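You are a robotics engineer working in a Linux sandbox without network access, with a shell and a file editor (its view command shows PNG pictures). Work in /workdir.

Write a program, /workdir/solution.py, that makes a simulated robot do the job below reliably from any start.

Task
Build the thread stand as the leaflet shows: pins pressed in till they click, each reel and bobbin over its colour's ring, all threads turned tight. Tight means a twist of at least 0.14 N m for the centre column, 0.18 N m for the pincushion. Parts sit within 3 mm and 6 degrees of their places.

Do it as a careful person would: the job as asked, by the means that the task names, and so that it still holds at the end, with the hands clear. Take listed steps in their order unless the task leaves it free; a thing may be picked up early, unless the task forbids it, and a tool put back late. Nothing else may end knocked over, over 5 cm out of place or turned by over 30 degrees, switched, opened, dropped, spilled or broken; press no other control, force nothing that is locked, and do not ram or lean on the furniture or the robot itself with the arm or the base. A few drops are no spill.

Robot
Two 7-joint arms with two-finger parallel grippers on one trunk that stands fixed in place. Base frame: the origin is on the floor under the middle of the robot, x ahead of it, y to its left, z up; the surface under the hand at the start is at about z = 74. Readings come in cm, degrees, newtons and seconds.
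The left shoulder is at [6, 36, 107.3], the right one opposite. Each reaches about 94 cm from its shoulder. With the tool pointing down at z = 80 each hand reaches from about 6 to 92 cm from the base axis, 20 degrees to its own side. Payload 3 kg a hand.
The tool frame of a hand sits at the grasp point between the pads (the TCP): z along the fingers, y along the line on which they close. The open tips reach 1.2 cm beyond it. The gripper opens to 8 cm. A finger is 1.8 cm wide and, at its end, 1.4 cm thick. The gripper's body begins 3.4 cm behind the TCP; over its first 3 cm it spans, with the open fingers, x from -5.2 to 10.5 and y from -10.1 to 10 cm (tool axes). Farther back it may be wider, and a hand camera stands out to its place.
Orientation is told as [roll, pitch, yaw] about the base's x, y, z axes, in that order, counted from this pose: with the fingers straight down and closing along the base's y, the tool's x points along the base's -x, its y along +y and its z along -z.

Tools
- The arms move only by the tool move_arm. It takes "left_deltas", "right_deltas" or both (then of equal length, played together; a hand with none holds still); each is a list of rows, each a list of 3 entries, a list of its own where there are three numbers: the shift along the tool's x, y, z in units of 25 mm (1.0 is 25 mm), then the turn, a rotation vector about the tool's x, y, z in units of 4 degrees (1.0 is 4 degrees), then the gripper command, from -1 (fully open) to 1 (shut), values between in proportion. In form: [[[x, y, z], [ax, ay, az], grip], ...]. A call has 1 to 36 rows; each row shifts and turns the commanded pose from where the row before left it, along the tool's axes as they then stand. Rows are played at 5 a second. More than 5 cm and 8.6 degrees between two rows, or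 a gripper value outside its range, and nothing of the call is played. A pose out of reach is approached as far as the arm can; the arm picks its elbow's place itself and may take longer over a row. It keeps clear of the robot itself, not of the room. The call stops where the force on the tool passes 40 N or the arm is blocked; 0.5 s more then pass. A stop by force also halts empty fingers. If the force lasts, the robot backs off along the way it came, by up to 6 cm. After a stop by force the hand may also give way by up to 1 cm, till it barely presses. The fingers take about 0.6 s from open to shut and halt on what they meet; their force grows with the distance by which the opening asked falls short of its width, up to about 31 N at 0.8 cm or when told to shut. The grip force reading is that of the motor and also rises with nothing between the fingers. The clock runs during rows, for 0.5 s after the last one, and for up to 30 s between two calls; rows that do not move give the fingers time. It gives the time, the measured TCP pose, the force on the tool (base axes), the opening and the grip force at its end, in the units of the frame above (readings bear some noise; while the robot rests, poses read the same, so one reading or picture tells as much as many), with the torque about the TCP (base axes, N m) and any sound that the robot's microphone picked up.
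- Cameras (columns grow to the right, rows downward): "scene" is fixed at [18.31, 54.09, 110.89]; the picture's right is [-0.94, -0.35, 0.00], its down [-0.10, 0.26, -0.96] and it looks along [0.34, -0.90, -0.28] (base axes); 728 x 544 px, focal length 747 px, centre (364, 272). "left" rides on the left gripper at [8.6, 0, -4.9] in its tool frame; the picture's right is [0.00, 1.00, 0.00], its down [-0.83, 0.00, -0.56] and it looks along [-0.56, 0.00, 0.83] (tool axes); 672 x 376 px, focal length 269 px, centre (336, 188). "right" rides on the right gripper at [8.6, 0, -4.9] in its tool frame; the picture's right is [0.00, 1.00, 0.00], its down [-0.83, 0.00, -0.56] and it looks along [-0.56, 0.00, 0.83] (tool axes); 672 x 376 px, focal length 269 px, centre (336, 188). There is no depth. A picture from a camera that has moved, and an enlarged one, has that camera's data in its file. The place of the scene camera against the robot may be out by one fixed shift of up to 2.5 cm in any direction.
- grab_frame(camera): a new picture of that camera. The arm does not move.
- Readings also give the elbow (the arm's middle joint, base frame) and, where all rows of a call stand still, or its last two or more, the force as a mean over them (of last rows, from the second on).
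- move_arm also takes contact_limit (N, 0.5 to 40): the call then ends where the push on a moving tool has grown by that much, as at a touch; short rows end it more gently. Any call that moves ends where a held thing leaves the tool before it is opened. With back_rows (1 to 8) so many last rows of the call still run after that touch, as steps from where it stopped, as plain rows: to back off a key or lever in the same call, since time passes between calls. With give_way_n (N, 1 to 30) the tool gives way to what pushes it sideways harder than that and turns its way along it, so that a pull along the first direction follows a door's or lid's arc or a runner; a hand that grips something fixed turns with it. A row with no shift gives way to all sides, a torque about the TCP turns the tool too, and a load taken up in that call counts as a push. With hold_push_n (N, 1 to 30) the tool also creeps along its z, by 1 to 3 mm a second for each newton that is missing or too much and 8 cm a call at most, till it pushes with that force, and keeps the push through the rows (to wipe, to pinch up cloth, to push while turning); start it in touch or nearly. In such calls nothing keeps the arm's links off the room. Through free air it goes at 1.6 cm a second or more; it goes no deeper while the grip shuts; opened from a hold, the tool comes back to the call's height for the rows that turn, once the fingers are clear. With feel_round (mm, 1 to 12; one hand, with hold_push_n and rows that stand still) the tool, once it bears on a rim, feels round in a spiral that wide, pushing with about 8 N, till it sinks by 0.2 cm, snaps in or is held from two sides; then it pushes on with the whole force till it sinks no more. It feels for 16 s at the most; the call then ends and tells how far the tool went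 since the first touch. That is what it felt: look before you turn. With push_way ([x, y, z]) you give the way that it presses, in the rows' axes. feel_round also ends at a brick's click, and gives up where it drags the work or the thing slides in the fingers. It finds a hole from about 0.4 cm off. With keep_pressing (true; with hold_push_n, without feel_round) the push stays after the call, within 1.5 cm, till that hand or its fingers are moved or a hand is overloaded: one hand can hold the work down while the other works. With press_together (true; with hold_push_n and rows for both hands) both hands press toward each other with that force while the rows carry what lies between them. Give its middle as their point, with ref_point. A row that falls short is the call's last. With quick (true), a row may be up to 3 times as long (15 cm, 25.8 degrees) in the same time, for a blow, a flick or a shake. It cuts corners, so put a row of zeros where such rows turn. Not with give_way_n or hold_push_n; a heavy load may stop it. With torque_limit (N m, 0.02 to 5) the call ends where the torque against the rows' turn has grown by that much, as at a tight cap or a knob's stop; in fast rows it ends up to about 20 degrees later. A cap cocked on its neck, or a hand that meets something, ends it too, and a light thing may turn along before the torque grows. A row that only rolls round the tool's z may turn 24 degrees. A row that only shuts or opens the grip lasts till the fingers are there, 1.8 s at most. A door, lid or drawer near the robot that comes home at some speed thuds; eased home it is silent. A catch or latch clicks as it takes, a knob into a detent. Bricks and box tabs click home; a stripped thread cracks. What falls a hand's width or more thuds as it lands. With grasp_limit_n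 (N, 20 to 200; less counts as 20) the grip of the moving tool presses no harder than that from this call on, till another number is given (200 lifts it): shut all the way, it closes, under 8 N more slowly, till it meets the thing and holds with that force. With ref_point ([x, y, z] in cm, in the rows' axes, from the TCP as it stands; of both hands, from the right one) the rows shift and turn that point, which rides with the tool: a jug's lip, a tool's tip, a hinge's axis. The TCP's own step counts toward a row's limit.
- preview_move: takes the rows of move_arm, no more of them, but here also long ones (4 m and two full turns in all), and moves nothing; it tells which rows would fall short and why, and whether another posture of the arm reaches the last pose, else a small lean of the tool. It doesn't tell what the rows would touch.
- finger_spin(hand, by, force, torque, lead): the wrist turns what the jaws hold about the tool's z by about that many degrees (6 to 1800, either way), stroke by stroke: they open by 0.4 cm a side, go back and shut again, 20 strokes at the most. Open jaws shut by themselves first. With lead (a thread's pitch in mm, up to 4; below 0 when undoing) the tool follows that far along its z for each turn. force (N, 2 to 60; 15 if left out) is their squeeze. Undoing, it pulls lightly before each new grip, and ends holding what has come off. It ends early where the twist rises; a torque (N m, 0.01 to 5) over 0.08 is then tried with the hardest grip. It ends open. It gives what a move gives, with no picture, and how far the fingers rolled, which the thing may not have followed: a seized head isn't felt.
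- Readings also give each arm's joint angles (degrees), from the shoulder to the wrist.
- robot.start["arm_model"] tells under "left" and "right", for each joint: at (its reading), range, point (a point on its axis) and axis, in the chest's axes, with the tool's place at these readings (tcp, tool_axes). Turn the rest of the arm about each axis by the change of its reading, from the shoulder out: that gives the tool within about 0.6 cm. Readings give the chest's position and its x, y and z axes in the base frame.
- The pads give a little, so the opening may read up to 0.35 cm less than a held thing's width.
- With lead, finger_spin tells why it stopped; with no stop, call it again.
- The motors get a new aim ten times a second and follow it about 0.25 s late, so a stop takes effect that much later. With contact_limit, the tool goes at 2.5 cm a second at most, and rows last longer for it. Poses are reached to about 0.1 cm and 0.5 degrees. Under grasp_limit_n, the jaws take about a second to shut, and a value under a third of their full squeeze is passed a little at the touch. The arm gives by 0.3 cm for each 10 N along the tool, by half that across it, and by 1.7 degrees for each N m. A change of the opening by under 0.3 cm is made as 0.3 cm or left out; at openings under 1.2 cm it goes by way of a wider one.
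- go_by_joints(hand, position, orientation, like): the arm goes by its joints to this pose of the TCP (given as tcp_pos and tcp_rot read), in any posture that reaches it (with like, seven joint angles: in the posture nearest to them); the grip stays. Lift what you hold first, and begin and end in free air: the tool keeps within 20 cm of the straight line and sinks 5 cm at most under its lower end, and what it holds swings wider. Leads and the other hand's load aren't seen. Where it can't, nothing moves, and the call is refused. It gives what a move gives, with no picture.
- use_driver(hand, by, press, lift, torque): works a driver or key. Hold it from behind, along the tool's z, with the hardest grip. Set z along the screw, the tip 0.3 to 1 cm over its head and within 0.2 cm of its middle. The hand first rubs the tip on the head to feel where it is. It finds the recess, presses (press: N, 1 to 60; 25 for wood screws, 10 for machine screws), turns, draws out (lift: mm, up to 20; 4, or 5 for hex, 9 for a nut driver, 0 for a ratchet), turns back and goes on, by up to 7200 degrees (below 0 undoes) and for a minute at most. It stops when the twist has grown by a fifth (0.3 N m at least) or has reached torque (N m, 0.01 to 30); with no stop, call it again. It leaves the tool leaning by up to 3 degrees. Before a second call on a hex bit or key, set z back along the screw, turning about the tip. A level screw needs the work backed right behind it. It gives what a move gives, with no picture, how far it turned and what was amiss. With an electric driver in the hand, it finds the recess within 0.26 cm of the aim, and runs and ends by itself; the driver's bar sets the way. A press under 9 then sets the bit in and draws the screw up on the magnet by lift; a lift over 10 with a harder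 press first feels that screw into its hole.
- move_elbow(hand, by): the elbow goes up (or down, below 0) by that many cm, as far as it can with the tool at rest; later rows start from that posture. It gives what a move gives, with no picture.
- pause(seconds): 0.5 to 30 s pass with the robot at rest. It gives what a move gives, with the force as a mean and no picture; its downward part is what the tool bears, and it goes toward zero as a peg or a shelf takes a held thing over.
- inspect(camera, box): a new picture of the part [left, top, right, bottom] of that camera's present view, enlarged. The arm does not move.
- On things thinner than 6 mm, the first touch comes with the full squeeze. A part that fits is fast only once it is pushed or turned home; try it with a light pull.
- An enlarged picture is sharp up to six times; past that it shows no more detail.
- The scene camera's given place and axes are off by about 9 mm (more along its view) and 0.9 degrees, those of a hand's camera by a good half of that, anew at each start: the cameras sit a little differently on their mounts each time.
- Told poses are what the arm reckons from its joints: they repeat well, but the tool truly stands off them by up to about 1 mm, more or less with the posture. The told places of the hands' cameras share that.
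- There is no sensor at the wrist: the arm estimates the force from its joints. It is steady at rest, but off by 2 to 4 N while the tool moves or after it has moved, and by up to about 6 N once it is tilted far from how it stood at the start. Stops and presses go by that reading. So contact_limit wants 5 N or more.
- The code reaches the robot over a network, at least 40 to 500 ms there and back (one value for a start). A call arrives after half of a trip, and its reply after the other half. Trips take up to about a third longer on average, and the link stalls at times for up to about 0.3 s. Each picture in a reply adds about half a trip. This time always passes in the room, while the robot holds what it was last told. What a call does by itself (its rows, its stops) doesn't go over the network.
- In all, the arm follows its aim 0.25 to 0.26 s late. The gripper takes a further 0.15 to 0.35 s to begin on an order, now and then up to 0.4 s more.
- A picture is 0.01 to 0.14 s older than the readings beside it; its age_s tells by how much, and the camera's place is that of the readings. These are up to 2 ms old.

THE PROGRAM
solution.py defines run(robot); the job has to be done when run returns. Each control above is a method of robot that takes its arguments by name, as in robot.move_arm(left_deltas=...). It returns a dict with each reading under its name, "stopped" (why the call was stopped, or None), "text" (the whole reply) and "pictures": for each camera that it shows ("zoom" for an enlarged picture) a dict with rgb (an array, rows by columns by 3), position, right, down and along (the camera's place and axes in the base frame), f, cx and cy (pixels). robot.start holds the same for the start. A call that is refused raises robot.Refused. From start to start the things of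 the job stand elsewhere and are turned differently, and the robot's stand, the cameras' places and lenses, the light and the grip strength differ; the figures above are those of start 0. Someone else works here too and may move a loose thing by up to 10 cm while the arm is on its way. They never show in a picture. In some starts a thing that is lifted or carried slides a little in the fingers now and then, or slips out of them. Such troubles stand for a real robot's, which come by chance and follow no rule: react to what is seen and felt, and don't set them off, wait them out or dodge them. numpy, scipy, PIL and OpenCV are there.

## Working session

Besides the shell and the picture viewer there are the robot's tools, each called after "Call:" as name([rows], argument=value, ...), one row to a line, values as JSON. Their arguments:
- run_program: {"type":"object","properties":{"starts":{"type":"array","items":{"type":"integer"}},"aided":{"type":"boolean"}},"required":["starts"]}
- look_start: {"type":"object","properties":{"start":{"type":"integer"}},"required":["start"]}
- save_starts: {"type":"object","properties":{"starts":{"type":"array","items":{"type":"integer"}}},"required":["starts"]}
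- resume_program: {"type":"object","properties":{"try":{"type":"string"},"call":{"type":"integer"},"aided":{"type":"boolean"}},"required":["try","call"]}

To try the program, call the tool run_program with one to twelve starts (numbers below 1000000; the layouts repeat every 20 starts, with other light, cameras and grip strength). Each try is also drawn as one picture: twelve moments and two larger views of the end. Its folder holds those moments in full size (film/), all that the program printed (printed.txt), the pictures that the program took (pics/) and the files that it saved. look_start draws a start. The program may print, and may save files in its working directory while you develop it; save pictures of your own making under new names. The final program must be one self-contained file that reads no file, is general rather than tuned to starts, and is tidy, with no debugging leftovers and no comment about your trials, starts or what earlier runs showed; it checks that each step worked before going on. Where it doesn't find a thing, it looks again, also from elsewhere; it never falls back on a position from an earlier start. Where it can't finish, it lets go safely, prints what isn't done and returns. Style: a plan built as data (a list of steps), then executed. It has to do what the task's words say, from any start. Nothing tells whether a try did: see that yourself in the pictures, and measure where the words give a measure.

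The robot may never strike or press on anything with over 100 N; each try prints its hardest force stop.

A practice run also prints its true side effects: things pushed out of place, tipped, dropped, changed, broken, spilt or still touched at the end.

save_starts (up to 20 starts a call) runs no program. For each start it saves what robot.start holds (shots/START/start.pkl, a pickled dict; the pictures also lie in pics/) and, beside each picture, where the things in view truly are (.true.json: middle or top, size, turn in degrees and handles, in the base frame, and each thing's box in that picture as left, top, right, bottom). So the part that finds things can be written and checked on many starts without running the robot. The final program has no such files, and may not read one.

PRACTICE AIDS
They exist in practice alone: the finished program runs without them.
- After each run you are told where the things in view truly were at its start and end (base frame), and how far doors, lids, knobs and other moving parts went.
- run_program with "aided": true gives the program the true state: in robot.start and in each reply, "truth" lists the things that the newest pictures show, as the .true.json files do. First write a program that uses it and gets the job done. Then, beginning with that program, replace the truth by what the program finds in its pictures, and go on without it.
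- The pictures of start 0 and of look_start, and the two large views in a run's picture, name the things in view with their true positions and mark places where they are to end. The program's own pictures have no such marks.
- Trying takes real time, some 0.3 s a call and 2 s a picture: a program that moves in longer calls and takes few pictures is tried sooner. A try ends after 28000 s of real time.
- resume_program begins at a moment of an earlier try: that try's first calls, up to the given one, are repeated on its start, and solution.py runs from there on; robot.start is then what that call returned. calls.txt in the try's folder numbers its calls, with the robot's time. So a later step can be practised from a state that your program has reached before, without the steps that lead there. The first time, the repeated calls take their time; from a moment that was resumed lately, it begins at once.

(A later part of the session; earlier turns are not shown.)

```bash
cd /workdir && cat src/60_job.py
```

```text
# ---------------------------------------------------------------- the job

# A part, how it is gripped, its seat on the base (place and height), the height at which it meets
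# its pin, stud or hole, how it is finished there, and for a thread the torque in N m.
Step = namedtuple("Step", "part shape grip place height entry finish torque", defaults=[None])

COLUMN_GRIP = Grip(8.0, (5.8, 4.3, 2.8), (0,), 4.4, (1.9, 3.5))
PIN_GRIP = Grip(6.6, (4.5, 3.0, 6.0), (0,), 1.8, (EMPTY, 0.8))
REEL_GRIP = Grip(3.8, (3.2, 2.1), (0,), 4.4, (2.6, 3.5))
BOBBIN_GRIP = Grip(1.4, (1.2, 0.6), (0,), 3.3, (1.6, 2.4))
THIMBLE_GRIP = Grip(2.4, (1.9, 1.2), (0,), 2.9, (1.0, 2.0))
DISH_GRIP = Grip(2.05, (2.05,), (4.6, -4.6), 2.2, (EMPTY, 0.8))
CUSHION_GRIP = Grip(2.9, (2.9,), (0,), 5.4, (2.4, 4.5))
PIN_TIP, COLUMN_TIP = DECK - PIN_FOOT + PIN.height, DECK + COLUMN.height

PLAN = [
    Step("centre column", COLUMN, COLUMN_GRIP, CENTRE, DECK, DECK + STUD.height, "screw", 0.25),
    *[Step(f"pin for the {colour} ring", PIN, PIN_GRIP, place, DECK - PIN_FOOT, DECK, "click") for colour, place in RINGS.items()],
    *[Step(f"{colour} reel", reel_shape(colour), REEL_GRIP, place, 2.5, PIN_TIP, "rest") for colour, place in RINGS.items()],
    *[Step(f"{colour} bobbin", bobbin_shape(colour), BOBBIN_GRIP, place, 6.7, PIN_TIP, "rest") for colour, place in RINGS.items()],
    Step("thimble", THIMBLE, THIMBLE_GRIP, PEG_PLACE, DECK, DECK + PEG.height, "rest"),
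    Step("button dish", DISH, DISH_GRIP, CENTRE, 10.7, COLUMN_TIP, "rest"),
    Step("pincushion", CUSHION, CUSHION_GRIP, CENTRE, 11.2, COLUMN_TIP, "screw", 0.3),
]

# For each way of finishing: the gaps that the part may drop, and the most that the hand may slant.
FINISHES = {"rest": ((0.1, 0.5, 0.9), 65), "click": ((0,), 12), "screw": ((0,), 0)}
# Looks over the bench before anything is known, as TCP place, yaw and tilt.
FIRST_LOOKS = [((41, -36, 107), 0, 0), ((41, -4, 107), 0, 0), ((48, -22, 107), 0, 15), ((44, -48, 107), 25, -5),
               ((46, -12, 107), -30, 0), ((46, -30, 112), -15, 5)]
# Closer looks, as a place on the table seen from the rack, distance and tilt.
CLOSER_LOOKS = [((-11, y), 27, 30) for y in (5, -18, -41)] + [((7, y), 30, 15) for y in (-41, -18, 5)]
# Looks for a thing that has left its place, as distance, yaw and tilt; each group adds to those before it.
SEARCH_LOOKS = [((22, -35, 20), (22, 35, 20), (22, 100, 10)), ((22, -100, 10),), ((28, 0, 5),)]
CHECK_LOOKS = ((14, 45, 20), (14, -45, 20))
# Steps aside, along and across the hand, with which a part that stops at the mouth feels for its way in.
HOPS = np.array(sorted(lattice(spread(-0.8, 0.8, 0.05), spread(-0.5, 0.5, 0.05), [0]), key=lambda hop: length(hop * [0.65, 1, 0])))
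ATTEMPTS = 10


class Job:
    """Carries out the steps, checking each one."""

    def __init__(self, robot):
        self.arms = [Arm(robot, "right"), Arm(robot, "left")]
        self.arm, self.site = self.arms[0], None
        self.bench = Bench([Thing(step.part, step.shape) for step in PLAN])
        self.grips = {step.part: step.grip for step in PLAN}
        self.planner = Planner(self.bench, self.arms[:1], self.grips)

    def use(self, arm):
        """Makes this arm the working one, with the other out of its way."""
        for other in self.arms:
            if other is not arm and apart(other.pose, other.home)[0] > 5:
                other.travel(other.home, self.bench.cloud())
        self.arm = arm

    # ------------------------------------------------------------ looking

    def look(self, points=None):
        picture = self.arm.picture(points)
        self.bench.cover([picture], *([self.arm.held()] if self.arm.load else []))
        return picture

    def look_at(self, target, distance, yaw, tilt, points=None):
        self.arm.travel(self.planner.viewpoint(self.arm, target, distance, yaw, tilt), self.bench.cloud())
        return self.look(points)

    def looks_round(self, target, views, points=None, back=0):
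        """Pictures of the target from these distances, yaws and tilts; the yaw counts from the arm's own heading."""
        heading = bearing(target - self.arm.shoulder)
        return [self.look_at(target, distance + back, heading + yaw, tilt, points) for distance, yaw, tilt in views]

    def closer_looks(self, yaw=0):
        return [self.look_at(self.site.at((*place, 0)), distance, yaw, tilt) for place, distance, tilt in CLOSER_LOOKS]

    def balance_colours(self, pictures):
        self.arm.balance = colour_balance(self.bench["base"], pictures)
        for picture in pictures:
            picture.rebalance(self.arm.balance)

    def calibrate_camera(self, earlier=()):
        """Finds the mount error and the colour cast of the working arm's camera."""
        base = self.bench["base"]
        pictures = [*earlier, *self.looks_round(base.centre, ((20, -75, -5), (27, 0, 15), (20, 75, -5)), base.skin)]
        self.bench.cover(pictures)
        showing = [picture for picture in pictures if picture.shows(base.skin, "base").mean() > 0.5]
        mount, base = calibrate(base, showing)
        if judge(base, showing).edges < 0.6:
            raise Trouble("the base's rings don't match from one picture to the next")
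        self.arm.mount = mount
        self.bench.put(base)
        self.balance_colours(pictures)
        for picture in pictures:
            picture.remount(mount)
        return pictures

    def find_fittings(self):
        """Finds the base, the rack and the leaflet, from as many places as that takes; gives the pictures."""
        bench, pictures = self.bench, []
        for place, yaw, tilt in FIRST_LOOKS:
            self.arm.travel(Pose(place, hand_frame(yaw, tilt)), bench.cloud(), 0)
            pictures.append(self.look())
            if len(pictures) > 1 and bench.seek("base", pictures, np.array([58, -22]), 36):
                self.balance_colours(pictures)
                if (bench.seek("rack", pictures, bench["base"].centre, 40)
                        and bench.seek("leaflet", pictures, bench["rack"].pose.at((25, -22, 0)), 22, LIKELY)):
                    return pictures
        raise Trouble("the base, the rack and the leaflet are not all in sight")

    def survey(self):
        """Finds everything on the bench with the right arm's camera, which it calibrates on the way."""
        bench = self.bench
        for arm in self.arms:
            arm.rise(106)
        for step in PLAN:
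            bench.forget(step.part)
        self.use(self.arms[0])
        pictures = self.find_fittings()
        self.site = bench["rack"].pose
        bench.put(bench["next job"].posed(self.site))
        pictures = self.calibrate_camera(pictures + self.closer_looks())
        bench.refit("leaflet", pictures, 2)
        if not bench.refit("rack", pictures, 2):
            raise Trouble("the rack is not where it first seemed to be")
        for step, hole in zip((step for step in PLAN if step.shape is PIN), RACK_HOLES):
            bench.mount(step.part, "rack", Pose((*hole, RACK_TOP - PIN_FOOT)))
        self.seek_everywhere(pictures)
        bench.mark_work_area()
        return True

    def enlist_left_arm(self):
        self.use(self.arms[1])
        self.calibrate_camera()
        self.planner.arms = self.arms
        return True

    def lost(self):
        return [name for name in self.bench.lost() if not self.arm.load or name != self.arm.load.name]

    def seek_everywhere(self, pictures):
        for name in sorted(self.lost(), key=lambda name: -self.bench[name].shape.size):
            self.bench.seek(name, pictures, self.site.at((0, -18, 0)), 44)

    def seek_near(self, name):
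        """Looks for a thing round its last place, from more and more sides; each find is checked from close by."""
        arm, bench, pictures = self.arm, self.bench, []
        target, size = np.append(bench.last_seen[name][:2], TABLE), bench[name].shape.size
        arm.rise(TABLE + 18 + size)
        arm.grip(0)
        for views in SEARCH_LOOKS:
            pictures += self.looks_round(target, views, back=size)
            if bench.seek(name, pictures, target, 15, LIKELY):
                pictures += (close := self.looks_round(bench[name].centre, CHECK_LOOKS, bench[name].skin, size))
                if not bench.refit(name, close):
                    bench.forget(name)
                elif merit(judge(bench[name], close)) > FOUND:
                    return
        if bench[name].pose is None:
            bench.last_seen[name] = target

    def find_lost(self, *needed):
        """Looks for all things whose places are not known; the needed ones and the base have to turn up."""
        bench = self.bench
        for name in self.lost():
            if name in bench.last_seen:
                self.seek_near(name)
        for yaw in (35, -35):
            if self.lost() and not self.arm.load:
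                self.use(self.arms[0])
                self.seek_everywhere(self.closer_looks(yaw))
        for name in ("base", *needed):
            if bench[name].pose is None:
                raise Trouble(f"the {name} is nowhere in sight")

    def doubt(self, names, reason):
        """Forgets where these things are, so that they are looked for before the next try."""
        for name in names:
            self.bench.forget(name)
        return Trouble(reason)

    # ------------------------------------------------------------ handling

    def pick(self, transfer):
        self.use(transfer.arm)
        arm, bench, name, tool = self.arm, self.bench, transfer.part.name, transfer.pick
        grip = self.grips[name]
        arm.travel(tool.raised(HOVER), bench.cloud(), grip.opening)
        picture = self.look()
        carrier = bench.riders.pop(name, [None])[0]
        bench.put(transfer.part)
        gone = bench.missing(picture) if bench.refit(name, [picture]) else [name]
        if name in gone and carrier == "rack" and not bench.refit("rack", [picture]):
            gone.append("rack")
        if gone:
            raise self.doubt(gone, f"not in the expected place: {', '.join(gone)}")
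        part = bench[name]
        tool = part.pose @ transfer.part.pose.inverse() @ tool
        if apart(part.pose, transfer.part.pose)[1] > 12 or hand_room(tool[None], grip.opening, bench.cloud(name))[0] < 0.1:
            raise Trouble(f"the {name} lies otherwise than the grip was planned for")
        arm.glide(tool.raised(HOVER))
        arm.glide(tool, contact_limit=10)
        if apart(arm.pose, tool)[0] > 0.4:
            self.planner.shunned.append(tool)
            raise Trouble(f"the fingers don't get down to the {name}")
        arm.settle(tool, 0.09)
        arm.grip(0)
        if not grip.widths[0] < arm.width < grip.widths[1]:
            arm.grip(grip.opening)
            self.planner.shunned.append(tool)
            raise self.doubt([name], f"the fingers missed the {name}")
        held = arm.pose.inverse() @ part.pose
        arm.load = part.posed(held.shifted((0, (tool.inverse() @ part.pose).origin[1] - held.origin[1], 0)))
        bench.forget(name)

    def tool_for(self, pose):
        """The tool pose, turned as little as can be, that brings the load's foot and axis to this pose."""
        held = self.arm.held().pose
        rotation = spin(unit(np.cross(held.axis, pose.axis)) * angle_between(held.axis, pose.axis))
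        return self.arm.pose.turned(rotation, held.origin).shifted(pose.origin - held.origin)

    def measure_load(self, picture):
        """Corrects the load's pose in the fingers; tells whether it has slid there."""
        held, freedom = self.arm.held(), ways((0.1, 0.1, 0))
        near = Pose(np.insert(around(np.zeros(3), 0.2, 0.07), 2, 0, 1)) @ held.pose
        far = [Pose(np.insert(around(np.zeros(3), 0.45, 0.15), 2, drop, 1)) @ held.pose for drop in spread(-1.8, 0.9, 0.15)]
        steady, steady_score = search(held, [near], [picture], 0.12, freedom, 1)
        moved, moved_score = search(held, far, [picture], 0.2, freedom, 2)
        slid = moved_score > max(steady_score + 0.12, LIKELY)
        if slid or steady_score > GONE:
            self.arm.load = held.posed(self.arm.pose.inverse() @ (moved if slid else steady).pose)
        return slid

    def take_depth(self, goal):
        """The load touches down beside the goal's mouth: that tells its depth along the camera's line of sight."""
        arm = self.arm
        error, sight = self.above(goal) - goal.lead + 0.05, arm.load.centre - CAMERA.origin
        if 0.1 < abs(error) < 1.8:
            arm.load = arm.load.posed(arm.load.pose.shifted(-error * sight / (arm.pose.frame @ sight)[2]))
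        arm.glide(arm.aim.raised(1.2))

    def line_up(self, goal):
        """Brings the load over its goal, seeing both in one picture; gives the goal as it is seen now."""
        arm, bench = self.arm, self.bench
        on_base, mounted = bench["base"].pose.inverse() @ goal.pose, bench.over_deck(goal.pose.origin)
        for _ in range(4):
            picture = self.look(np.vstack([arm.held().skin, goal.pose.at(circle(3, goal.lead, 8))]))
            slid = self.measure_load(picture)
            if mounted:
                if not bench.track_stand(picture):
                    raise self.doubt(["base"], "the base is not where it was")
                goal = goal._replace(pose=bench["base"].pose @ on_base)
            tool = self.tool_for(goal.pose.raised(goal.lead + 1.2))
            if slid and goal.lead:
                arm.glide(tool.raised(1).shifted(0.75 * tool.frame[:, 1]))
                arm.glide(arm.aim.raised(-3.4), 0.2, contact_limit=7)
                self.take_depth(goal)
            elif length((tool.origin - arm.pose.origin) * LEVEL) < 0.35 and apart(tool, arm.pose)[1] < 3:
                break
            arm.glide(self.tool_for(goal.pose.raised(goal.lead + 1.2)))
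        return goal

    def above(self, goal):
        """How far the load's foot is above its goal."""
        return self.arm.held().pose.height - goal.pose.height

    def lower(self, goal, gap):
        """Lowers the load till it touches something or is that gap above its goal; tells whether it is past the mouth."""
        self.arm.glide(self.arm.aim.raised(gap - self.above(goal)), 0.2, contact_limit=7)
        return self.above(goal) < max(goal.lead - 0.35, gap + 0.25)

    def aim_load(self, goal, misses):
        """Brings the load's foot just over the spot nearest to the goal's mouth that is not among the misses."""
        arm, foot = self.arm, self.arm.load.pose.origin
        hops = HOPS @ turn("z", yaw_of(arm.aim)).T
        for miss in misses:
            hops = hops[length((goal.pose.origin + hops - miss.at(foot)) * LEVEL) > 0.14]
        tool = self.tool_for(goal.pose.shifted(hops[0]).raised(goal.lead + 0.4))
        arm.dip(tool)
        arm.settle(tool, 0.05, foot)

    def engage(self, goal, gap):
        """Gets the load onto its pin or into its hole, by sight and then by feel; gives the goal as it was last seen."""
        arm, misses = self.arm, []
        for touches in (1, 6, 8):
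            goal = self.line_up(goal)
            for _ in range(touches):
                self.aim_load(goal, misses)
                if self.lower(goal, gap):
                    return goal
                misses.append(arm.pose)
            self.take_depth(goal)
        raise Trouble(f"the {arm.load.name} doesn't go in")

    def let_go(self, pose=None):
        """Opens the fingers; the load is then taken to be at this pose, or else where it was held."""
        part = self.arm.unload()
        self.bench.put(part if pose is None else part.posed(pose))
        self.arm.grip(self.grips[part.name].opening)

    def stand(self, goal):
        """Leaves the load standing at the goal, as far down as it went."""
        self.let_go(goal.pose.raised(self.above(goal) * self.bench.over_deck(goal.pose.origin)))

    def carry(self, goal, place, gap):
        """Takes the load to just over its goal."""
        self.arm.travel(place.raised(goal.lead + 1.2 - gap), self.bench.cloud())

    def set_down(self, *wished):
        """Puts the load down on the way, at the goal wished for or else wherever there is room."""
        arm = self.arm
        name = arm.load.name
        for goal in chain(wished, *self.planner.stops(arm.held())):
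            if placing := self.planner.placing(arm, goal):
                break
        else:
            raise Trouble(f"there is no place to put the {name} down")
        place, gap = placing
        self.carry(goal, place, gap)
        if standing(goal.pose):
            self.stand(self.engage(goal, gap - 0.1))
        else:
            arm.glide(place, 0.2, contact_limit=7)
            self.let_go()

    # ------------------------------------------------------------ finishing

    def seat(self, step):
        return Goal(self.bench["base"].pose @ Pose((*step.place, step.height)), step.entry - step.height, *FINISHES[step.finish])

    def looks_seated(self, step, pictures):
        """Whether the pictures show the step's part on its seat."""
        part = self.bench[step.part].posed(self.seat(step).pose)
        seen = fit(part, pictures, ways((0.05, 0.05, 0.3)), (0.3, 0.15, 0.06))
        return merit(judge(seen, pictures)) > 0.3 and length(seen.centre - part.centre) < 0.3

    def leave(self, step, goal):
        """Lets go of the part, and looks whether it stays on its seat."""
        arm, bench = self.arm, self.bench
        self.let_go(goal.pose)
        arm.glide(arm.aim.raised(3.5), 1)
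        picture = self.look(np.vstack([bench[step.part].skin, goal.pose.at(circle(3, 0, 8))]))
        bench.track_stand(picture)
        if not self.looks_seated(step, [picture]):
            raise self.doubt([step.part], f"the {step.part} is not seen on its seat")

    def rest(self, step, goal, gap):
        for _ in range(2):
            if self.above(goal) > gap + 0.25:
                self.lower(goal, gap)
        self.leave(step, goal)

    def click(self, step, goal, gap):
        """Presses the pin in till it is heard to click, or else is both felt and seen to be home."""
        if any("snap" in self.arm.rest(8, hold_push_n=force)["text"] for force in (20, 25, 30)):
            self.let_go()
        elif self.above(goal) < 0.2:
            self.leave(step, goal)
        else:
            raise Trouble(f"the {step.part} doesn't click")

    def screw(self, step, goal, gap):
        """Turns the part till it is tight; a thread that binds before the part can be down is undone again."""
        arm, due = self.arm, 3600 * self.above(goal) / THREAD_PITCH
        self.bench.put(arm.unload())
        rolled, tight = arm.screw(max(due, 0) + 1000, step.torque)
        early = tight and rolled < due - 700
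        if early:
            arm.screw(-rolled - 180, 1.5 * step.torque)
        arm.grip(step.grip.opening)
        if early or not tight:
            raise self.doubt([step.part], f"the {step.part} doesn't run home on its thread")

    # ------------------------------------------------------------ the steps

    def bring_out(self, step):
        """Moves the step's part, if need be, out of a place where the growing stand would wall it in."""
        if self.arm.load:
            self.set_down()
        self.find_lost()
        part, later = self.bench[step.part], Planner(self.bench.copy(), self.planner.arms, self.grips)
        if part not in self.bench.loose():
            return True
        for earlier in PLAN[:PLAN.index(step)]:
            later.bench.mount(earlier.part, "base", Pose((*earlier.place, earlier.height)))
        cost_now, cost_later = (min((pick[0].min() for pick in planner.picks(part, step.grip)), default=np.inf)
                                for planner in (self.planner, later))
        if cost_later > max(cost_now + 1, 3):
            if transfer := self.planner.relay(part, step.grip, later.onward(step.grip, self.seat(step))):
                self.pick(transfer)
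                self.set_down(transfer.goal)
        return True

    def fetch(self, step):
        """Picks the step's part up; tells whether that grip takes it to its seat, or else puts it down on the way."""
        goal = self.seat(step)
        transfer = self.planner.next_move(self.bench[step.part], goal)
        if not transfer:
            raise self.doubt([step.part], f"no grip on the {step.part} leads to its place")
        self.pick(transfer)
        if transfer.goal is not goal:
            self.set_down(transfer.goal)
        return transfer.goal is goal

    def deliver(self, step):
        """Fits the load to the step's seat; tells whether it could, or else puts it down to grip it anew."""
        arm, goal = self.arm, self.seat(step)
        placing = arm.load.name == step.part and self.planner.placing(arm, goal)
        if not placing:
            self.set_down()
            return False
        place, gap = placing
        self.carry(goal, place, gap)
        goal = self.engage(goal, gap)
        if step.finish != "rest" and length(arm.load.pose.origin * LEVEL) > 0.3:
            self.stand(goal)
            return False
        getattr(self, step.finish)(step, goal, gap)
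        return True

    def finish_in_place(self, step):
        """Finishes a part that is found on its seat's pin or stud, or in its hole; tells whether it is such a one."""
        part, goal = self.bench[step.part], self.seat(step)
        offset = part.pose.origin - goal.pose.origin
        if not standing(part.pose) or length(offset * LEVEL) > 0.4 or offset[2] > (0.3 if step.finish == "rest" else goal.lead):
            return False
        if step.finish != "rest":
            if not (transfer := self.planner.transfer(part, step.grip, goal._replace(steepest=0))):
                raise self.doubt([step.part], f"there is no room to grip the {step.part}")
            self.pick(transfer)
            getattr(self, step.finish)(step, goal, 0)
        return True

    def fit_part(self, step):
        """Moves the step's part to its seat, or one stop nearer to it; tells whether it is seated."""
        if self.arm.load:
            self.find_lost()
            seated = self.deliver(step)
        else:
            self.find_lost(step.part)
            seated = self.finish_in_place(step) or self.fetch(step) and self.deliver(step)
        if seated:
            self.bench.mount(step.part, "base", Pose((*step.place, step.height)))
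            if step.finish != "rest" or step.shape is DISH:
                self.bench.fixed.add(step.part)
        return seated

    def review(self, to_do):
        """Looks round the finished stand; the steps whose parts no longer rest on their seats are to be done again."""
        bench = self.bench
        stand = np.vstack([bench[step.part].skin for step in PLAN])
        pictures = self.looks_round(bench["base"].centre + 5 * UP, ((26, -70, -10), (26, 0, -10), (26, 70, -10)), stand)
        for step in PLAN:
            if step.part not in bench.fixed and judge(bench[step.part], pictures).shown > 1.5 and not self.looks_seated(step, pictures):
                bench.forget(step.part)
                to_do.append(step)
        return True

    def withdraw(self):
        """Puts down whatever is still held, and takes the hands clear."""
        if self.arm.load and not self.persist(lambda: self.set_down() or True, attempts=3) and self.arm.load:
            self.arm.glide(self.arm.aim.raised(TABLE - self.arm.held().skin[:, 2].min()), 0.3, contact_limit=7)
            self.let_go()
        self.arm.rise(TABLE + 30)
        self.arm.travel(self.arm.home, self.bench.cloud())
        return True

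    def persist(self, action, *arguments, attempts=ATTEMPTS):
        """Repeats the action till it tells that it has worked; tells whether it ever did."""
        for _ in range(attempts):
            try:
                if action(*arguments):
                    return True
            except Slipped as slip:
                print(slip)
                self.bench.last_seen[slip.part.name] = slip.part.centre
                self.arm.grip(self.arm.width + 1)
            except (Trouble, ValueError) as trouble:
                print(trouble)
        return False

    def work_off(self, to_do):
        while to_do and self.persist(self.fit_part, to_do[0]):
            to_do.pop(0)


def run(robot):
    job, to_do = Job(robot), list(PLAN)
    if job.persist(job.survey, attempts=4):
        job.persist(job.enlist_left_arm, attempts=2)
        for step in PLAN:
            job.persist(job.bring_out, step, attempts=4)
        job.work_off(to_do)
        if not to_do and job.persist(job.review, to_do, attempts=2):
            job.work_off(to_do)
    job.persist(job.withdraw, attempts=2)
    print("Not done: " + ", ".join(step.part for step in to_do) if to_do else "The thread stand is built.")
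```

```bash
cd /workdir && cat src/40_bench.py; cat dev/t47.py; cat dev/drop.py; cat dev/tail.py
```

```text
# ---------------------------------------------------------------- the bench

SLIDE, SLIDE_AND_TURN, TUMBLE = ways((0.5, 0.5, 0)), ways((0.5, 0.5, 0), (0, 0, 5)), ways((0.5, 0.5, 0.3), (5, 5, 5))
FOUND, LIKELY, GONE = 0.42, 0.28, 0.22
SPINDLES = (PIN, STUD, PEG, COLUMN)


class Relief:
    """The heights of the table and of the points on it, on a grid round a centre."""

    def __init__(self, cloud, centre, reach, cell):
        self.cell, self.count = cell, 2 * int(reach / cell) + 1
        self.corner, self.margin = centre[:2] - self.count // 2 * cell, int(8 / cell)
        self.heights = np.full([self.count + 2 * self.margin] * 2, TABLE, np.float32)
        cells = np.round((cloud[:, :2] - self.corner) / cell).astype(int) + self.margin
        inside = ((cells >= 0) & (cells < len(self.heights))).all(1)
        np.maximum.at(self.heights, tuple(cells[inside].T), cloud[inside, 2])
        self.heights = cv2.morphologyEx(self.heights, cv2.MORPH_CLOSE, np.ones([int(0.8 / cell) // 2 * 2 + 3] * 2, np.uint8))
        self.within = length(lattice(*[np.arange(self.count) - self.count // 2] * 2)).reshape(self.count, -1) * cell <= reach

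    def landing(self, points):
        """For each cell, the height at which these points, given from their origin, come to rest when let down there."""
        points = points[np.argsort(points[:, 2])]
        cells, first = np.unique(np.round(points[:, :2] / self.cell).astype(int) + self.margin, axis=0, return_index=True)
        heights = np.zeros((self.count, self.count), np.float32)
        for (row, column), depth in zip(cells, np.float32(points[first, 2])):
            np.maximum(heights, self.heights[row:row + self.count, column:column + self.count] - depth, out=heights)
        return heights

    def settled(self, shape, frames, floor):
        """The poses in which the shape rests on that floor or lower; of a row of frames, those in which it tips no further."""
        balance = shape.skin.mean(0)
        slim = (shape.skin - balance) * [1, 0.5, 1]  # It may lie touching its neighbours.
        heights = np.array([self.landing(slim @ frame.T) for frame in frames])
        stable = self.within & (heights + (frames[:, 2] @ slim.T).min(1)[:, None, None] < floor + 0.3)
        if len(frames) > 1:
            stable[[0, -1]] = False
            stable[1:-1] &= (heights[1:-1] <= heights[:-2]) & (heights[1:-1] < heights[2:])
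        frame, row, column = np.nonzero(stable)
        places = np.column_stack([self.corner + self.cell * np.column_stack([row, column]), heights[frame, row, column]])
        return Pose(places - (frames @ balance)[frame], frames[frame])


def stances(shape):
    """Rows of frames for each way in which a turned shape may rest: standing, lying or leaning, and on its head."""
    headings = turn("z", np.arange(0, 360, 8 if shape is PIN else 12 if shape.size > 2 else 20))
    lying = headings[:, None] @ turn("y", np.arange(10, 96 if shape.reversible else 171, 5))
    upright_frame, inverted = [turn("y", [0])], [turn("y", [180])]
    if shape in (COLUMN, PIN):
        return [lying, upright_frame]
    return [upright_frame, lying] + [inverted] * (not shape.reversible)


def stud_end_settled(column, pictures):
    """The lying column, turned end for end if its stud shows better at the other end."""
    other = column.posed(column.pose @ Pose((0, 0, 8.5), turn("x", 180)))
    here, there = (judge(Thing(column.name, STUD, one.pose @ Pose((0, 0, 8.8))), pictures).edges for one in (column, other))
    return other if there > max(here + 0.1, 0.15) else column


class Bench:
    """What is where. Riders keep their pose on the base or on the rack; fixed ones can't shift on it."""

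    def __init__(self, parts):
        fittings = [Thing("base", BASE), Thing("rack", RACK), Thing("leaflet", LEAFLET), Thing("stud", STUD),
                    Thing("peg", PEG), Thing("next job", NEXT_JOB)]
        self.things = {thing.name: thing for thing in fittings + parts}
        self.riders = {"stud": ("base", Pose((*CENTRE, DECK))), "peg": ("base", Pose((*PEG_PLACE, DECK)))}
        self.fixed = {"stud", "peg"}
        self.last_seen, self.work_area = {}, None

    def __getitem__(self, name):
        return self.things[name]

    def put(self, thing):
        self.things[thing.name] = thing
        for name, (carrier, pose) in self.riders.items():
            if carrier == thing.name:
                self.things[name] = self[name].posed(thing.pose and thing.pose @ pose)
        if thing.pose is not None:
            self.last_seen[thing.name] = thing.centre

    def mount(self, name, carrier, pose):
        self.riders[name] = carrier, pose
        self.put(self[carrier])
        self.last_seen[name] = self[name].centre

    def forget(self, name):
        self.riders.pop(name, None)
        self.put(self[name].posed(None))

    def known(self):
        return [thing for thing in self.things.values() if thing.pose is not None]

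    def lost(self):
        return [name for name, thing in self.things.items() if thing.pose is None and name not in self.riders]

    def loose(self):
        return [thing for thing in self.known() if isinstance(thing.shape, Turned) and thing.name not in self.riders]

    def copy(self):
        twin = Bench([])
        twin.things, twin.riders, twin.work_area = dict(self.things), dict(self.riders), self.work_area
        return twin

    def cloud(self, *without):
        return np.vstack([np.zeros((1, 3))] + [thing.skin for thing in self.known() if thing.name not in without])

    def cover(self, pictures, *extra):
        for picture in pictures:
            picture.cover([*(thing for thing in self.known() if thing.shape is not NEXT_JOB), *extra])

    def over_deck(self, points):
        return (np.abs(self["base"].pose.inverse().at(points)[..., :2]) < (9.5, 6.6)).all(-1)

    def free_holes(self):
        """The poses of a pin in each empty hole of the base and of the rack."""
        poses = [self[carrier].pose @ Pose((*place, height - PIN_FOOT))
                 for carrier, places, height in (("base", RINGS.values(), DECK), ("rack", RACK_HOLES, RACK_TOP))
                 for place in places if self[carrier].pose is not None]
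        pins = [thing.pose.origin for thing in self.known() if thing.shape is PIN]
        return [pose for pose in poses if all(length((pose.origin - pin) * LEVEL) > 1 for pin in pins)]

    def stack_top(self, spindle):
        """The height up to which parts are stacked on the spindle."""
        tops = [thing.pose.height + thing.shape.hub_height for thing in self.known() if thing.name in self.riders
                and thing.shape not in SPINDLES and length((thing.pose.origin - spindle.pose.origin) * LEVEL) < 0.5]
        return max(tops, default=spindle.pose.height + PIN_FOOT * (spindle.shape is PIN))

    def perches(self, shape):
        """The poses in which the shape may stick in a hole, or hang on a pin, a stud or the peg."""
        if shape is PIN:
            return [hole.raised(np.array([0, 0.3, 0.6])) for hole in self.free_holes()]
        spindles = [thing for thing in self.known() if thing.name in self.riders and thing.shape in SPINDLES]
        stacks = [(thing, self.stack_top(thing) - thing.pose.height) for thing in spindles]
        return [thing.pose.raised(spread(top, thing.shape.height, 0.3)) for thing, top in stacks if top < thing.shape.height]

    def possible(self, shape, poses):
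        """Those poses that are not on the leaflet, and not in the place of a known thing of the same shape."""
        centres = poses.at(shape.middle)
        behind, beside, _ = self["leaflet"].pose.inverse().at(centres).T
        free = (behind < 0) | (np.abs(beside) > 21)
        for twin in self.known():
            if twin.shape is shape:
                free &= (length(centres - twin.centre) > 3) | (poses.axis @ twin.pose.axis < 0.75)
        return poses[free]

    def trials(self, thing, centre, reach):
        """The ways to look for the thing, the likeliest first: batches of poses, their coarseness and their freedom."""
        shape = thing.shape
        if isinstance(shape, Board):
            yaws = {BASE: np.arange(0, 360, 7.5), RACK: np.arange(-90, 90, 6), LEAFLET: np.arange(-30, 31, 2.5)}[shape]
            coarseness = 1.0 if shape is LEAFLET else 0.75
            places, freedom = around(centre, reach, coarseness), ways((1, 1, 0.02 if shape is RACK else 0.5), (0, 0, 5))
            yield (resting(shape, places, frame, TABLE) for frame in turn("z", yaws)), coarseness, freedom
            return
        perches = [poses for poses in self.perches(shape) if length(poses.origin[0, :2] - centre[:2]) < reach]
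        if perches and thing.name in self.last_seen:
            yield perches, 0.3, ways((0.1, 0.1, 0.4), (2, 2, 0))
        coarseness, cloud = 0.3 if shape is PIN else float(np.clip(0.3 * shape.size, 0.35, 0.7)), self.cloud("next job")
        for floor in [TABLE + DECK] + [self[name].pose.height + 2 for name in self.riders if self[name].shape is DISH]:
            relief = Relief(cloud[cloud[:, 2] < floor + 8], centre, reach, coarseness)
            for rows in stances(shape):
                batches = (self.possible(shape, relief.settled(shape, row, floor)) for row in rows)
                yield batches, coarseness, TUMBLE if len(rows) > 1 else SLIDE

    def accept(self, thing, pictures):
        if isinstance(thing.shape, Board):
            thing = thing.posed(Pose(np.append(thing.pose.origin[:2], TABLE), thing.pose.frame))
        self.put(stud_end_settled(thing, pictures) if thing.shape is COLUMN and not standing(thing.pose) else thing)

    def seek(self, name, pictures, centre, reach, to_beat=FOUND):
        """Searches the pictures for the thing within reach of the centre; tells whether it was found."""
        self.forget(name)
        self.cover(pictures)
        best = None
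        for batches, coarseness, freedom in self.trials(self[name], centre, reach):
            found, score = search(self[name], batches, pictures, coarseness, freedom)
            if score > to_beat:
                best, to_beat = found, score + 0.05
            if to_beat > 0.65:
                break
        if best:
            self.accept(best, pictures)
        return bool(best)

    def refit(self, name, pictures, reach=1.0):
        """Corrects the thing's pose by the pictures; tells whether they show it near its known place."""
        thing = self[name]
        lying = isinstance(thing.shape, Turned) and abs(thing.pose.axis[2]) < 0.95
        turning = lying or isinstance(thing.shape, Board)
        shifts = Pose(np.insert(around(np.zeros(3), reach, 0.25), 2, 0, 1))
        turns = [thing.pose.turned(turn("z", angle), thing.centre) for angle in ((-6, -3, 0, 3, 6) if turning else (0,))]
        freedom = TUMBLE if lying and len(pictures) > 1 else SLIDE_AND_TURN if turning else SLIDE
        found, score = search(thing, [shifts @ pose for pose in turns], pictures, 0.3, freedom, 2)
        if score > LIKELY:
            self.accept(found, pictures)
        return score > LIKELY

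    def missing(self, picture):
        """The names of the loose things that the picture should show but doesn't."""
        near = [thing for thing in [*self.loose(), self["rack"]] if length(thing.centre - picture.eye) < 32]
        matches = [(thing.name, judge(thing, [picture])) for thing in near]
        doubtful = [name for name, match in matches if match.shown > 0.75 and merit(match) < GONE]
        return [name for name in doubtful if not self.refit(name, [picture])]

    def track_stand(self, picture):
        """Corrects the base's pose by its rings and by what is fixed on it; tells whether it is there."""
        base, riders = self["base"], sorted(self.fixed)
        self.put(fit(base, [picture], ways((0.3, 0.3, 0), (0, 0, 0.3)), (0.4, 0.2, 0.1, 0.05), [self[name] for name in riders]))
        edges, _, shown = np.array([judge(self[name], [picture]) for name in ["base"] + riders]).T
        weights = np.append(5, np.ones(len(riders)))
        there = weights @ shown < 0.5 or weights @ (edges * np.maximum(shown, ENOUGH)) > 0.3 * weights @ shown
        if not there:
            self.put(base)
        return there

    def mark_work_area(self):
        """Notes the places that lie between the parts, and so surely on the table."""
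        corners = np.array([thing.centre[:2] for thing in self.known() if isinstance(thing.shape, Turned)])
        places = lattice(*(spread(low, high, 1.5) for low, high in zip(corners.min(0), corners.max(0))))
        self.work_area = places[Delaunay(corners, qhull_options="QJ").find_simplex(places) >= 0]

    def free_spots(self, part):
        """Places in the work area with room to set the part down; best first."""
        places, cloud = self.work_area, self.cloud(part.name)
        room = cKDTree(cloud[:, :2]).query(places)[0] - part.shape.radius
        cost = length(places - part.centre[:2]) + length(places - self["base"].centre[:2]) - 5 * np.minimum(room, 6)
        spots = []
        for index in np.argsort(cost):
            if room[index] > 1.8 and all(length(places[index] - spot) > 7 for spot in spots):
                spots.append(places[index])
        return [np.append(spot, TABLE) for spot in spots[:8]]
# planner on fallen pins
from common import *
from t43 import case
np.set_printoptions(precision=1,suppress=True,linewidth=220)
class R: start=pickle.load(open('/workdir/shots/0/start.pkl','rb'))
def tilt(t): return np.degrees(np.arctan2(t.frame[2, 0], -t.frame[2, 2]))
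def chain_plan(b,step):
    job=Job(R); job.bench=b; pl=Planner(b,job.arms,job.grips); msg=''
    for k in range(5):
        t0=time.time(); goal=job.seat(step); t=pl.next_move(b[step.part],goal)
        if not t: return msg+' FAIL (%.0fs)'%(time.time()-t0)
        where='seat' if t.goal is goal else ('bed' if not standing(t.goal.pose) else 'deck' if b.over_deck(t.goal.pose.origin) else 'up')
        load=t.pick.inverse()@t.part.pose
        msg+=f' | {"" if t.part.name==step.part else t.part.name+" "}{t.arm.side[0]} c{t.cost:.1f} tilt{tilt(t.pick):.0f} roll{roll_of(t.pick):.0f} sl{angle_between(load.axis,-UP):.0f} ->{where} ({time.time()-t0:.0f}s)'
        if t.goal is goal: return msg
        b.put(t.part.posed(t.goal.pose))
    return msg+' LOOP'
if __name__=='__main__':
  for c in pickle.load(open('pins.pkl','rb'))[int(sys.argv[1])::2]:
    b=rec_bench(c['wide'][0]); name=c['name']; step=[s for s in PLAN if s.part==name][0]
    for e in PLAN[:PLAN.index(step)]: b.mount(e.part,'base',Pose((*e.place,e.height)))
    b.put(b[name].posed(Pose(*c['others'][name])))
    print(c['s'],name[12:15],b[name].centre,round(angle_between(b[name].pose.axis,UP)),chain_plan(b,step),flush=True)


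# ================= DEV: forced drops
_rng = np.random.default_rng(int(_time.time() * 1000) % 100000)
_DROPS = {}
_carry = Job.carry
def _c2(self, goal, place, gap):
    arm = self.arm; name = arm.load.name
    if _DROPS.get(name, 0) <= 0: return _carry(self, goal, place, gap)
    _DROPS[name] -= 1
    up, across, down = arm.route(place.raised(goal.lead + 1.2 - gap), self.bench.cloud(), arm.opening)
    poses = joined([up, across, down]); k = int(_rng.integers(3, len(poses) + 1))
    part, arm.load = arm.load, None
    arm.play(poses[:k], np.where(np.arange(k) >= k - 2, self.grips[name].opening, 0)); arm.rest(3)
    print(f"## FORCED DROP of {name} after row {k} of {len(poses)} at {_f(arm.pose.at(part.centre))}")
    raise Slipped(part.posed(arm.pose @ part.pose))
Job.carry = _c2


# ================= DEV TAIL
import time as _time, pickle as _pickle, traceback as _tb, os as _os, re as _re
from PIL import Image as _Im, ImageDraw as _Dr
np.set_printoptions(precision=2, suppress=True, linewidth=200)
_S = dict(n=0, t=0, t0=_time.time(), job=None, pend=[], pics=0, truth={}, recs=[])
def _f(v, d=2): return '[' + ' '.join(f'{x:.{d}f}' for x in np.ravel(v)) + ']'
def _tilt(t): return np.degrees(np.arctan2(t.frame[2, 0], -t.frame[2, 2]))
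def _p(p): return 'None' if p is None else f'{_f(p.origin)} ax{_f(p.axis)}'
def _flush():
    job = _S['job']
    for n, tag, pic, arm, tool in _S['pend']:
        things = [t for t in job.bench.known() if hasattr(t.shape, 'marks')]
        if arm.load: things.append(arm.load.posed(tool @ arm.load.pose))
        k = 1.5
        im = _Im.fromarray(np.clip(pic.raw, 0, 255).astype(np.uint8)).resize(tuple(int(v * k) for v in pic.size), _Im.LANCZOS); d = _Dr.Draw(im)
        for t in things:
            m = t.shape.marks(t.pose, pic.eye, 0.15); W = t.pose.at(m.points)
            px, _ = pic.project(W); ok = pic.shows(W, t.name)
            for (u, v), w in zip((px[ok] + 0.5) * k, m.weights[ok]): d.point([u, v], fill=(0, 255, 0) if w > 0.9 else (255, 0, 255))
        d.text((3, 3), f'{n} {tag}', fill=(255, 255, 255))
        im.save(f'o{n:03d}.jpg', quality=85)
    _S['pend'] = []
class _Robot:
    def __init__(s, r): s._r = r; s.start = r.start; s.Refused = r.Refused
    def __getattr__(s, name):
        def call(**kw):
            if name not in ('grab_frame', 'inspect'): _flush()
            _S['n'] += 1
            r = getattr(s._r, name)(**kw)
            for t in r.get('truth', []) or []: _S['truth'][t['name']] = t
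            if r.get('truth'): _S['tlist'] = r['truth']
            if name in ('grab_frame', 'inspect'):
                _S['shot'] = {k: v for k, v in list(r['pictures'].values())[0].items() if k != 'rgb'}
                return r
            side = 'left' if 'left_deltas' in kw or kw.get('hand') == 'left' else 'right' if name != 'pause' else _S['job'].arm.side
            rows = len(kw.get(side + '_deltas', [])); opts = {k: v for k, v in kw.items() if 'deltas' not in k and k != 'hand'}
            extra = [l for l in r['text'].split('\n') if not _re.match(r'(t|left_\w+( angles)?|right_\w+( angles)?|chest \w+):', l) and "picture" not in l and l.strip() and "mean force" not in l and "allow a turn" not in l]
            print(f"  {_S['n']:3d} t{r.get('t', 0):.0f} {side[0]} {name[:6]}{rows or ''} {opts or ''} {_f(r[side + '_tcp_pos'])} {_f(r[side + '_tcp_rot'], 1)} F{_f(r[side + '_ft_force'], 0)} w{r[side + '_grip_width']:.2f} J{_f(r[side + '_joint angles'], 0)} {' | '.join(extra)[:400]}")
            return r
        return call
def _wrap(cls, name, show=None):
    old = getattr(cls, name)
    def new(self, *a, **k):
        t0 = _time.time(); r = old(self, *a, **k)
        print(f'   {name}', show(self, r, *a) if show else '', f'({_time.time() - t0:.0f}s)' if _time.time() - t0 > 3 else '')
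        return r
    setattr(cls, name, new)
_init = Job.__init__
def _i(self, robot): _init(self, robot); _S['job'] = self
Job.__init__ = _i
_look = Job.look
def _l(self, points=None):
    pic = _look(self, points); import sys
    tag = sys._getframe(1).f_code.co_name + '/' + sys._getframe(2).f_code.co_name
    _S['pend'].append((_S['n'], tag, pic, self.arm, self.arm.pose)); print(f"  {_S['n']:3d} picture {tag}")
    dump = lambda p: None if p is None else (np.array(p.origin), np.array(p.frame))
    a = self.arm; b = self.bench
    _S['recs'].append(dict(n=_S['n'], tag=tag, shot=_S['shot'], lens=pic.told.origin, side=a.side, mount=a.mount, balance=a.balance, tool=dump(a.pose), width=a.width,
        load=a.load and (a.load.name, dump(a.load.pose)), things={n: dump(t.pose) for n, t in b.things.items()},
        riders={n: (c, dump(p)) for n, (c, p) in b.riders.items()}, fixed=set(b.fixed), truth=dict(_S['truth']), tlist=_S.get('tlist'), note=_S.get('note')))
    return pic
Job.look = _l
_wrap(Bench, 'seek', lambda s, r, n, *a: f'{n} {r} {_p(s[n].pose)}' + (f' {_f(judge(s[n], a[0]))}' if r else ''))
_wrap(Bench, 'refit', lambda s, r, n, *a: f'{n} {r} {_p(s[n].pose)} {_f(judge(s[n], a[0]))}')
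_wrap(Bench, 'track_stand', lambda s, r, p: f"{r} {_f(s['base'].pose.origin)} {bearing(s['base'].pose.frame[:, 0]):.1f} " + ' '.join(_f(np.array(judge(s[n], [p]))[[0, 2]]) for n in ('base', *sorted(s.fixed))))
_wrap(Job, 'calibrate_camera', lambda s, r, *a: f"{s.arm.side} {_f(s.arm.mount)} {_f(s.arm.balance)} base {_f(s.bench['base'].pose.origin)} {bearing(s.bench['base'].pose.frame[:, 0]):.1f}")
_wrap(Job, 'measure_load', lambda s, r, p: f'{"SLID " if r else ""}{_p(s.arm.load.pose)} {_f(judge(s.arm.load.posed(s.arm.pose @ s.arm.load.pose), [p]))}')
_wrap(Job, 'pick', lambda s, r, t: f'{t.part.name} held {_p(s.arm.load.pose)}')
_wrap(Job, 'lower', lambda s, r, g, gap: f'{r} above {s.above(g):.2f} lead {g.lead:.2f} gap {gap:.2f} foot {_f((turn("z", -yaw_of(s.arm.pose)) @ (s.arm.held().pose.origin - g.pose.origin))[:2])} load {_f(s.arm.load.pose.origin)}')
_wrap(Planner, 'next_move', lambda s, t, p, g: t and f"{t.part.name} {t.arm.side} cost {t.cost:.1f} yaw {wrapped(yaw_of(t.pick)):.0f} tilt {_tilt(t.pick):.0f} roll {roll_of(t.pick):.0f} {'direct' if t.goal is g else 'RELAY ' + _p(t.goal.pose)}")
_co = Job.fit_part
def _c(self, step):
    print(f"=== {step.part} call {_S['n']} wall {_time.time() - _S['t0']:.0f}")
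    return _co(self, step)
Job.fit_part = _c
_ti = Trouble.__init__
Trouble.__init__ = lambda s, m: _ti(s, '!! ' + m)
_run = run
def run(robot):
    try: _run(_Robot(robot))
    except Exception: print(_tb.format_exc())
    _flush(); _pickle.dump(_S['recs'], open('recs.pkl', 'wb'))
    print(f"=== END calls {_S['n']} wall {_time.time() - _S['t0']:.0f}")
```

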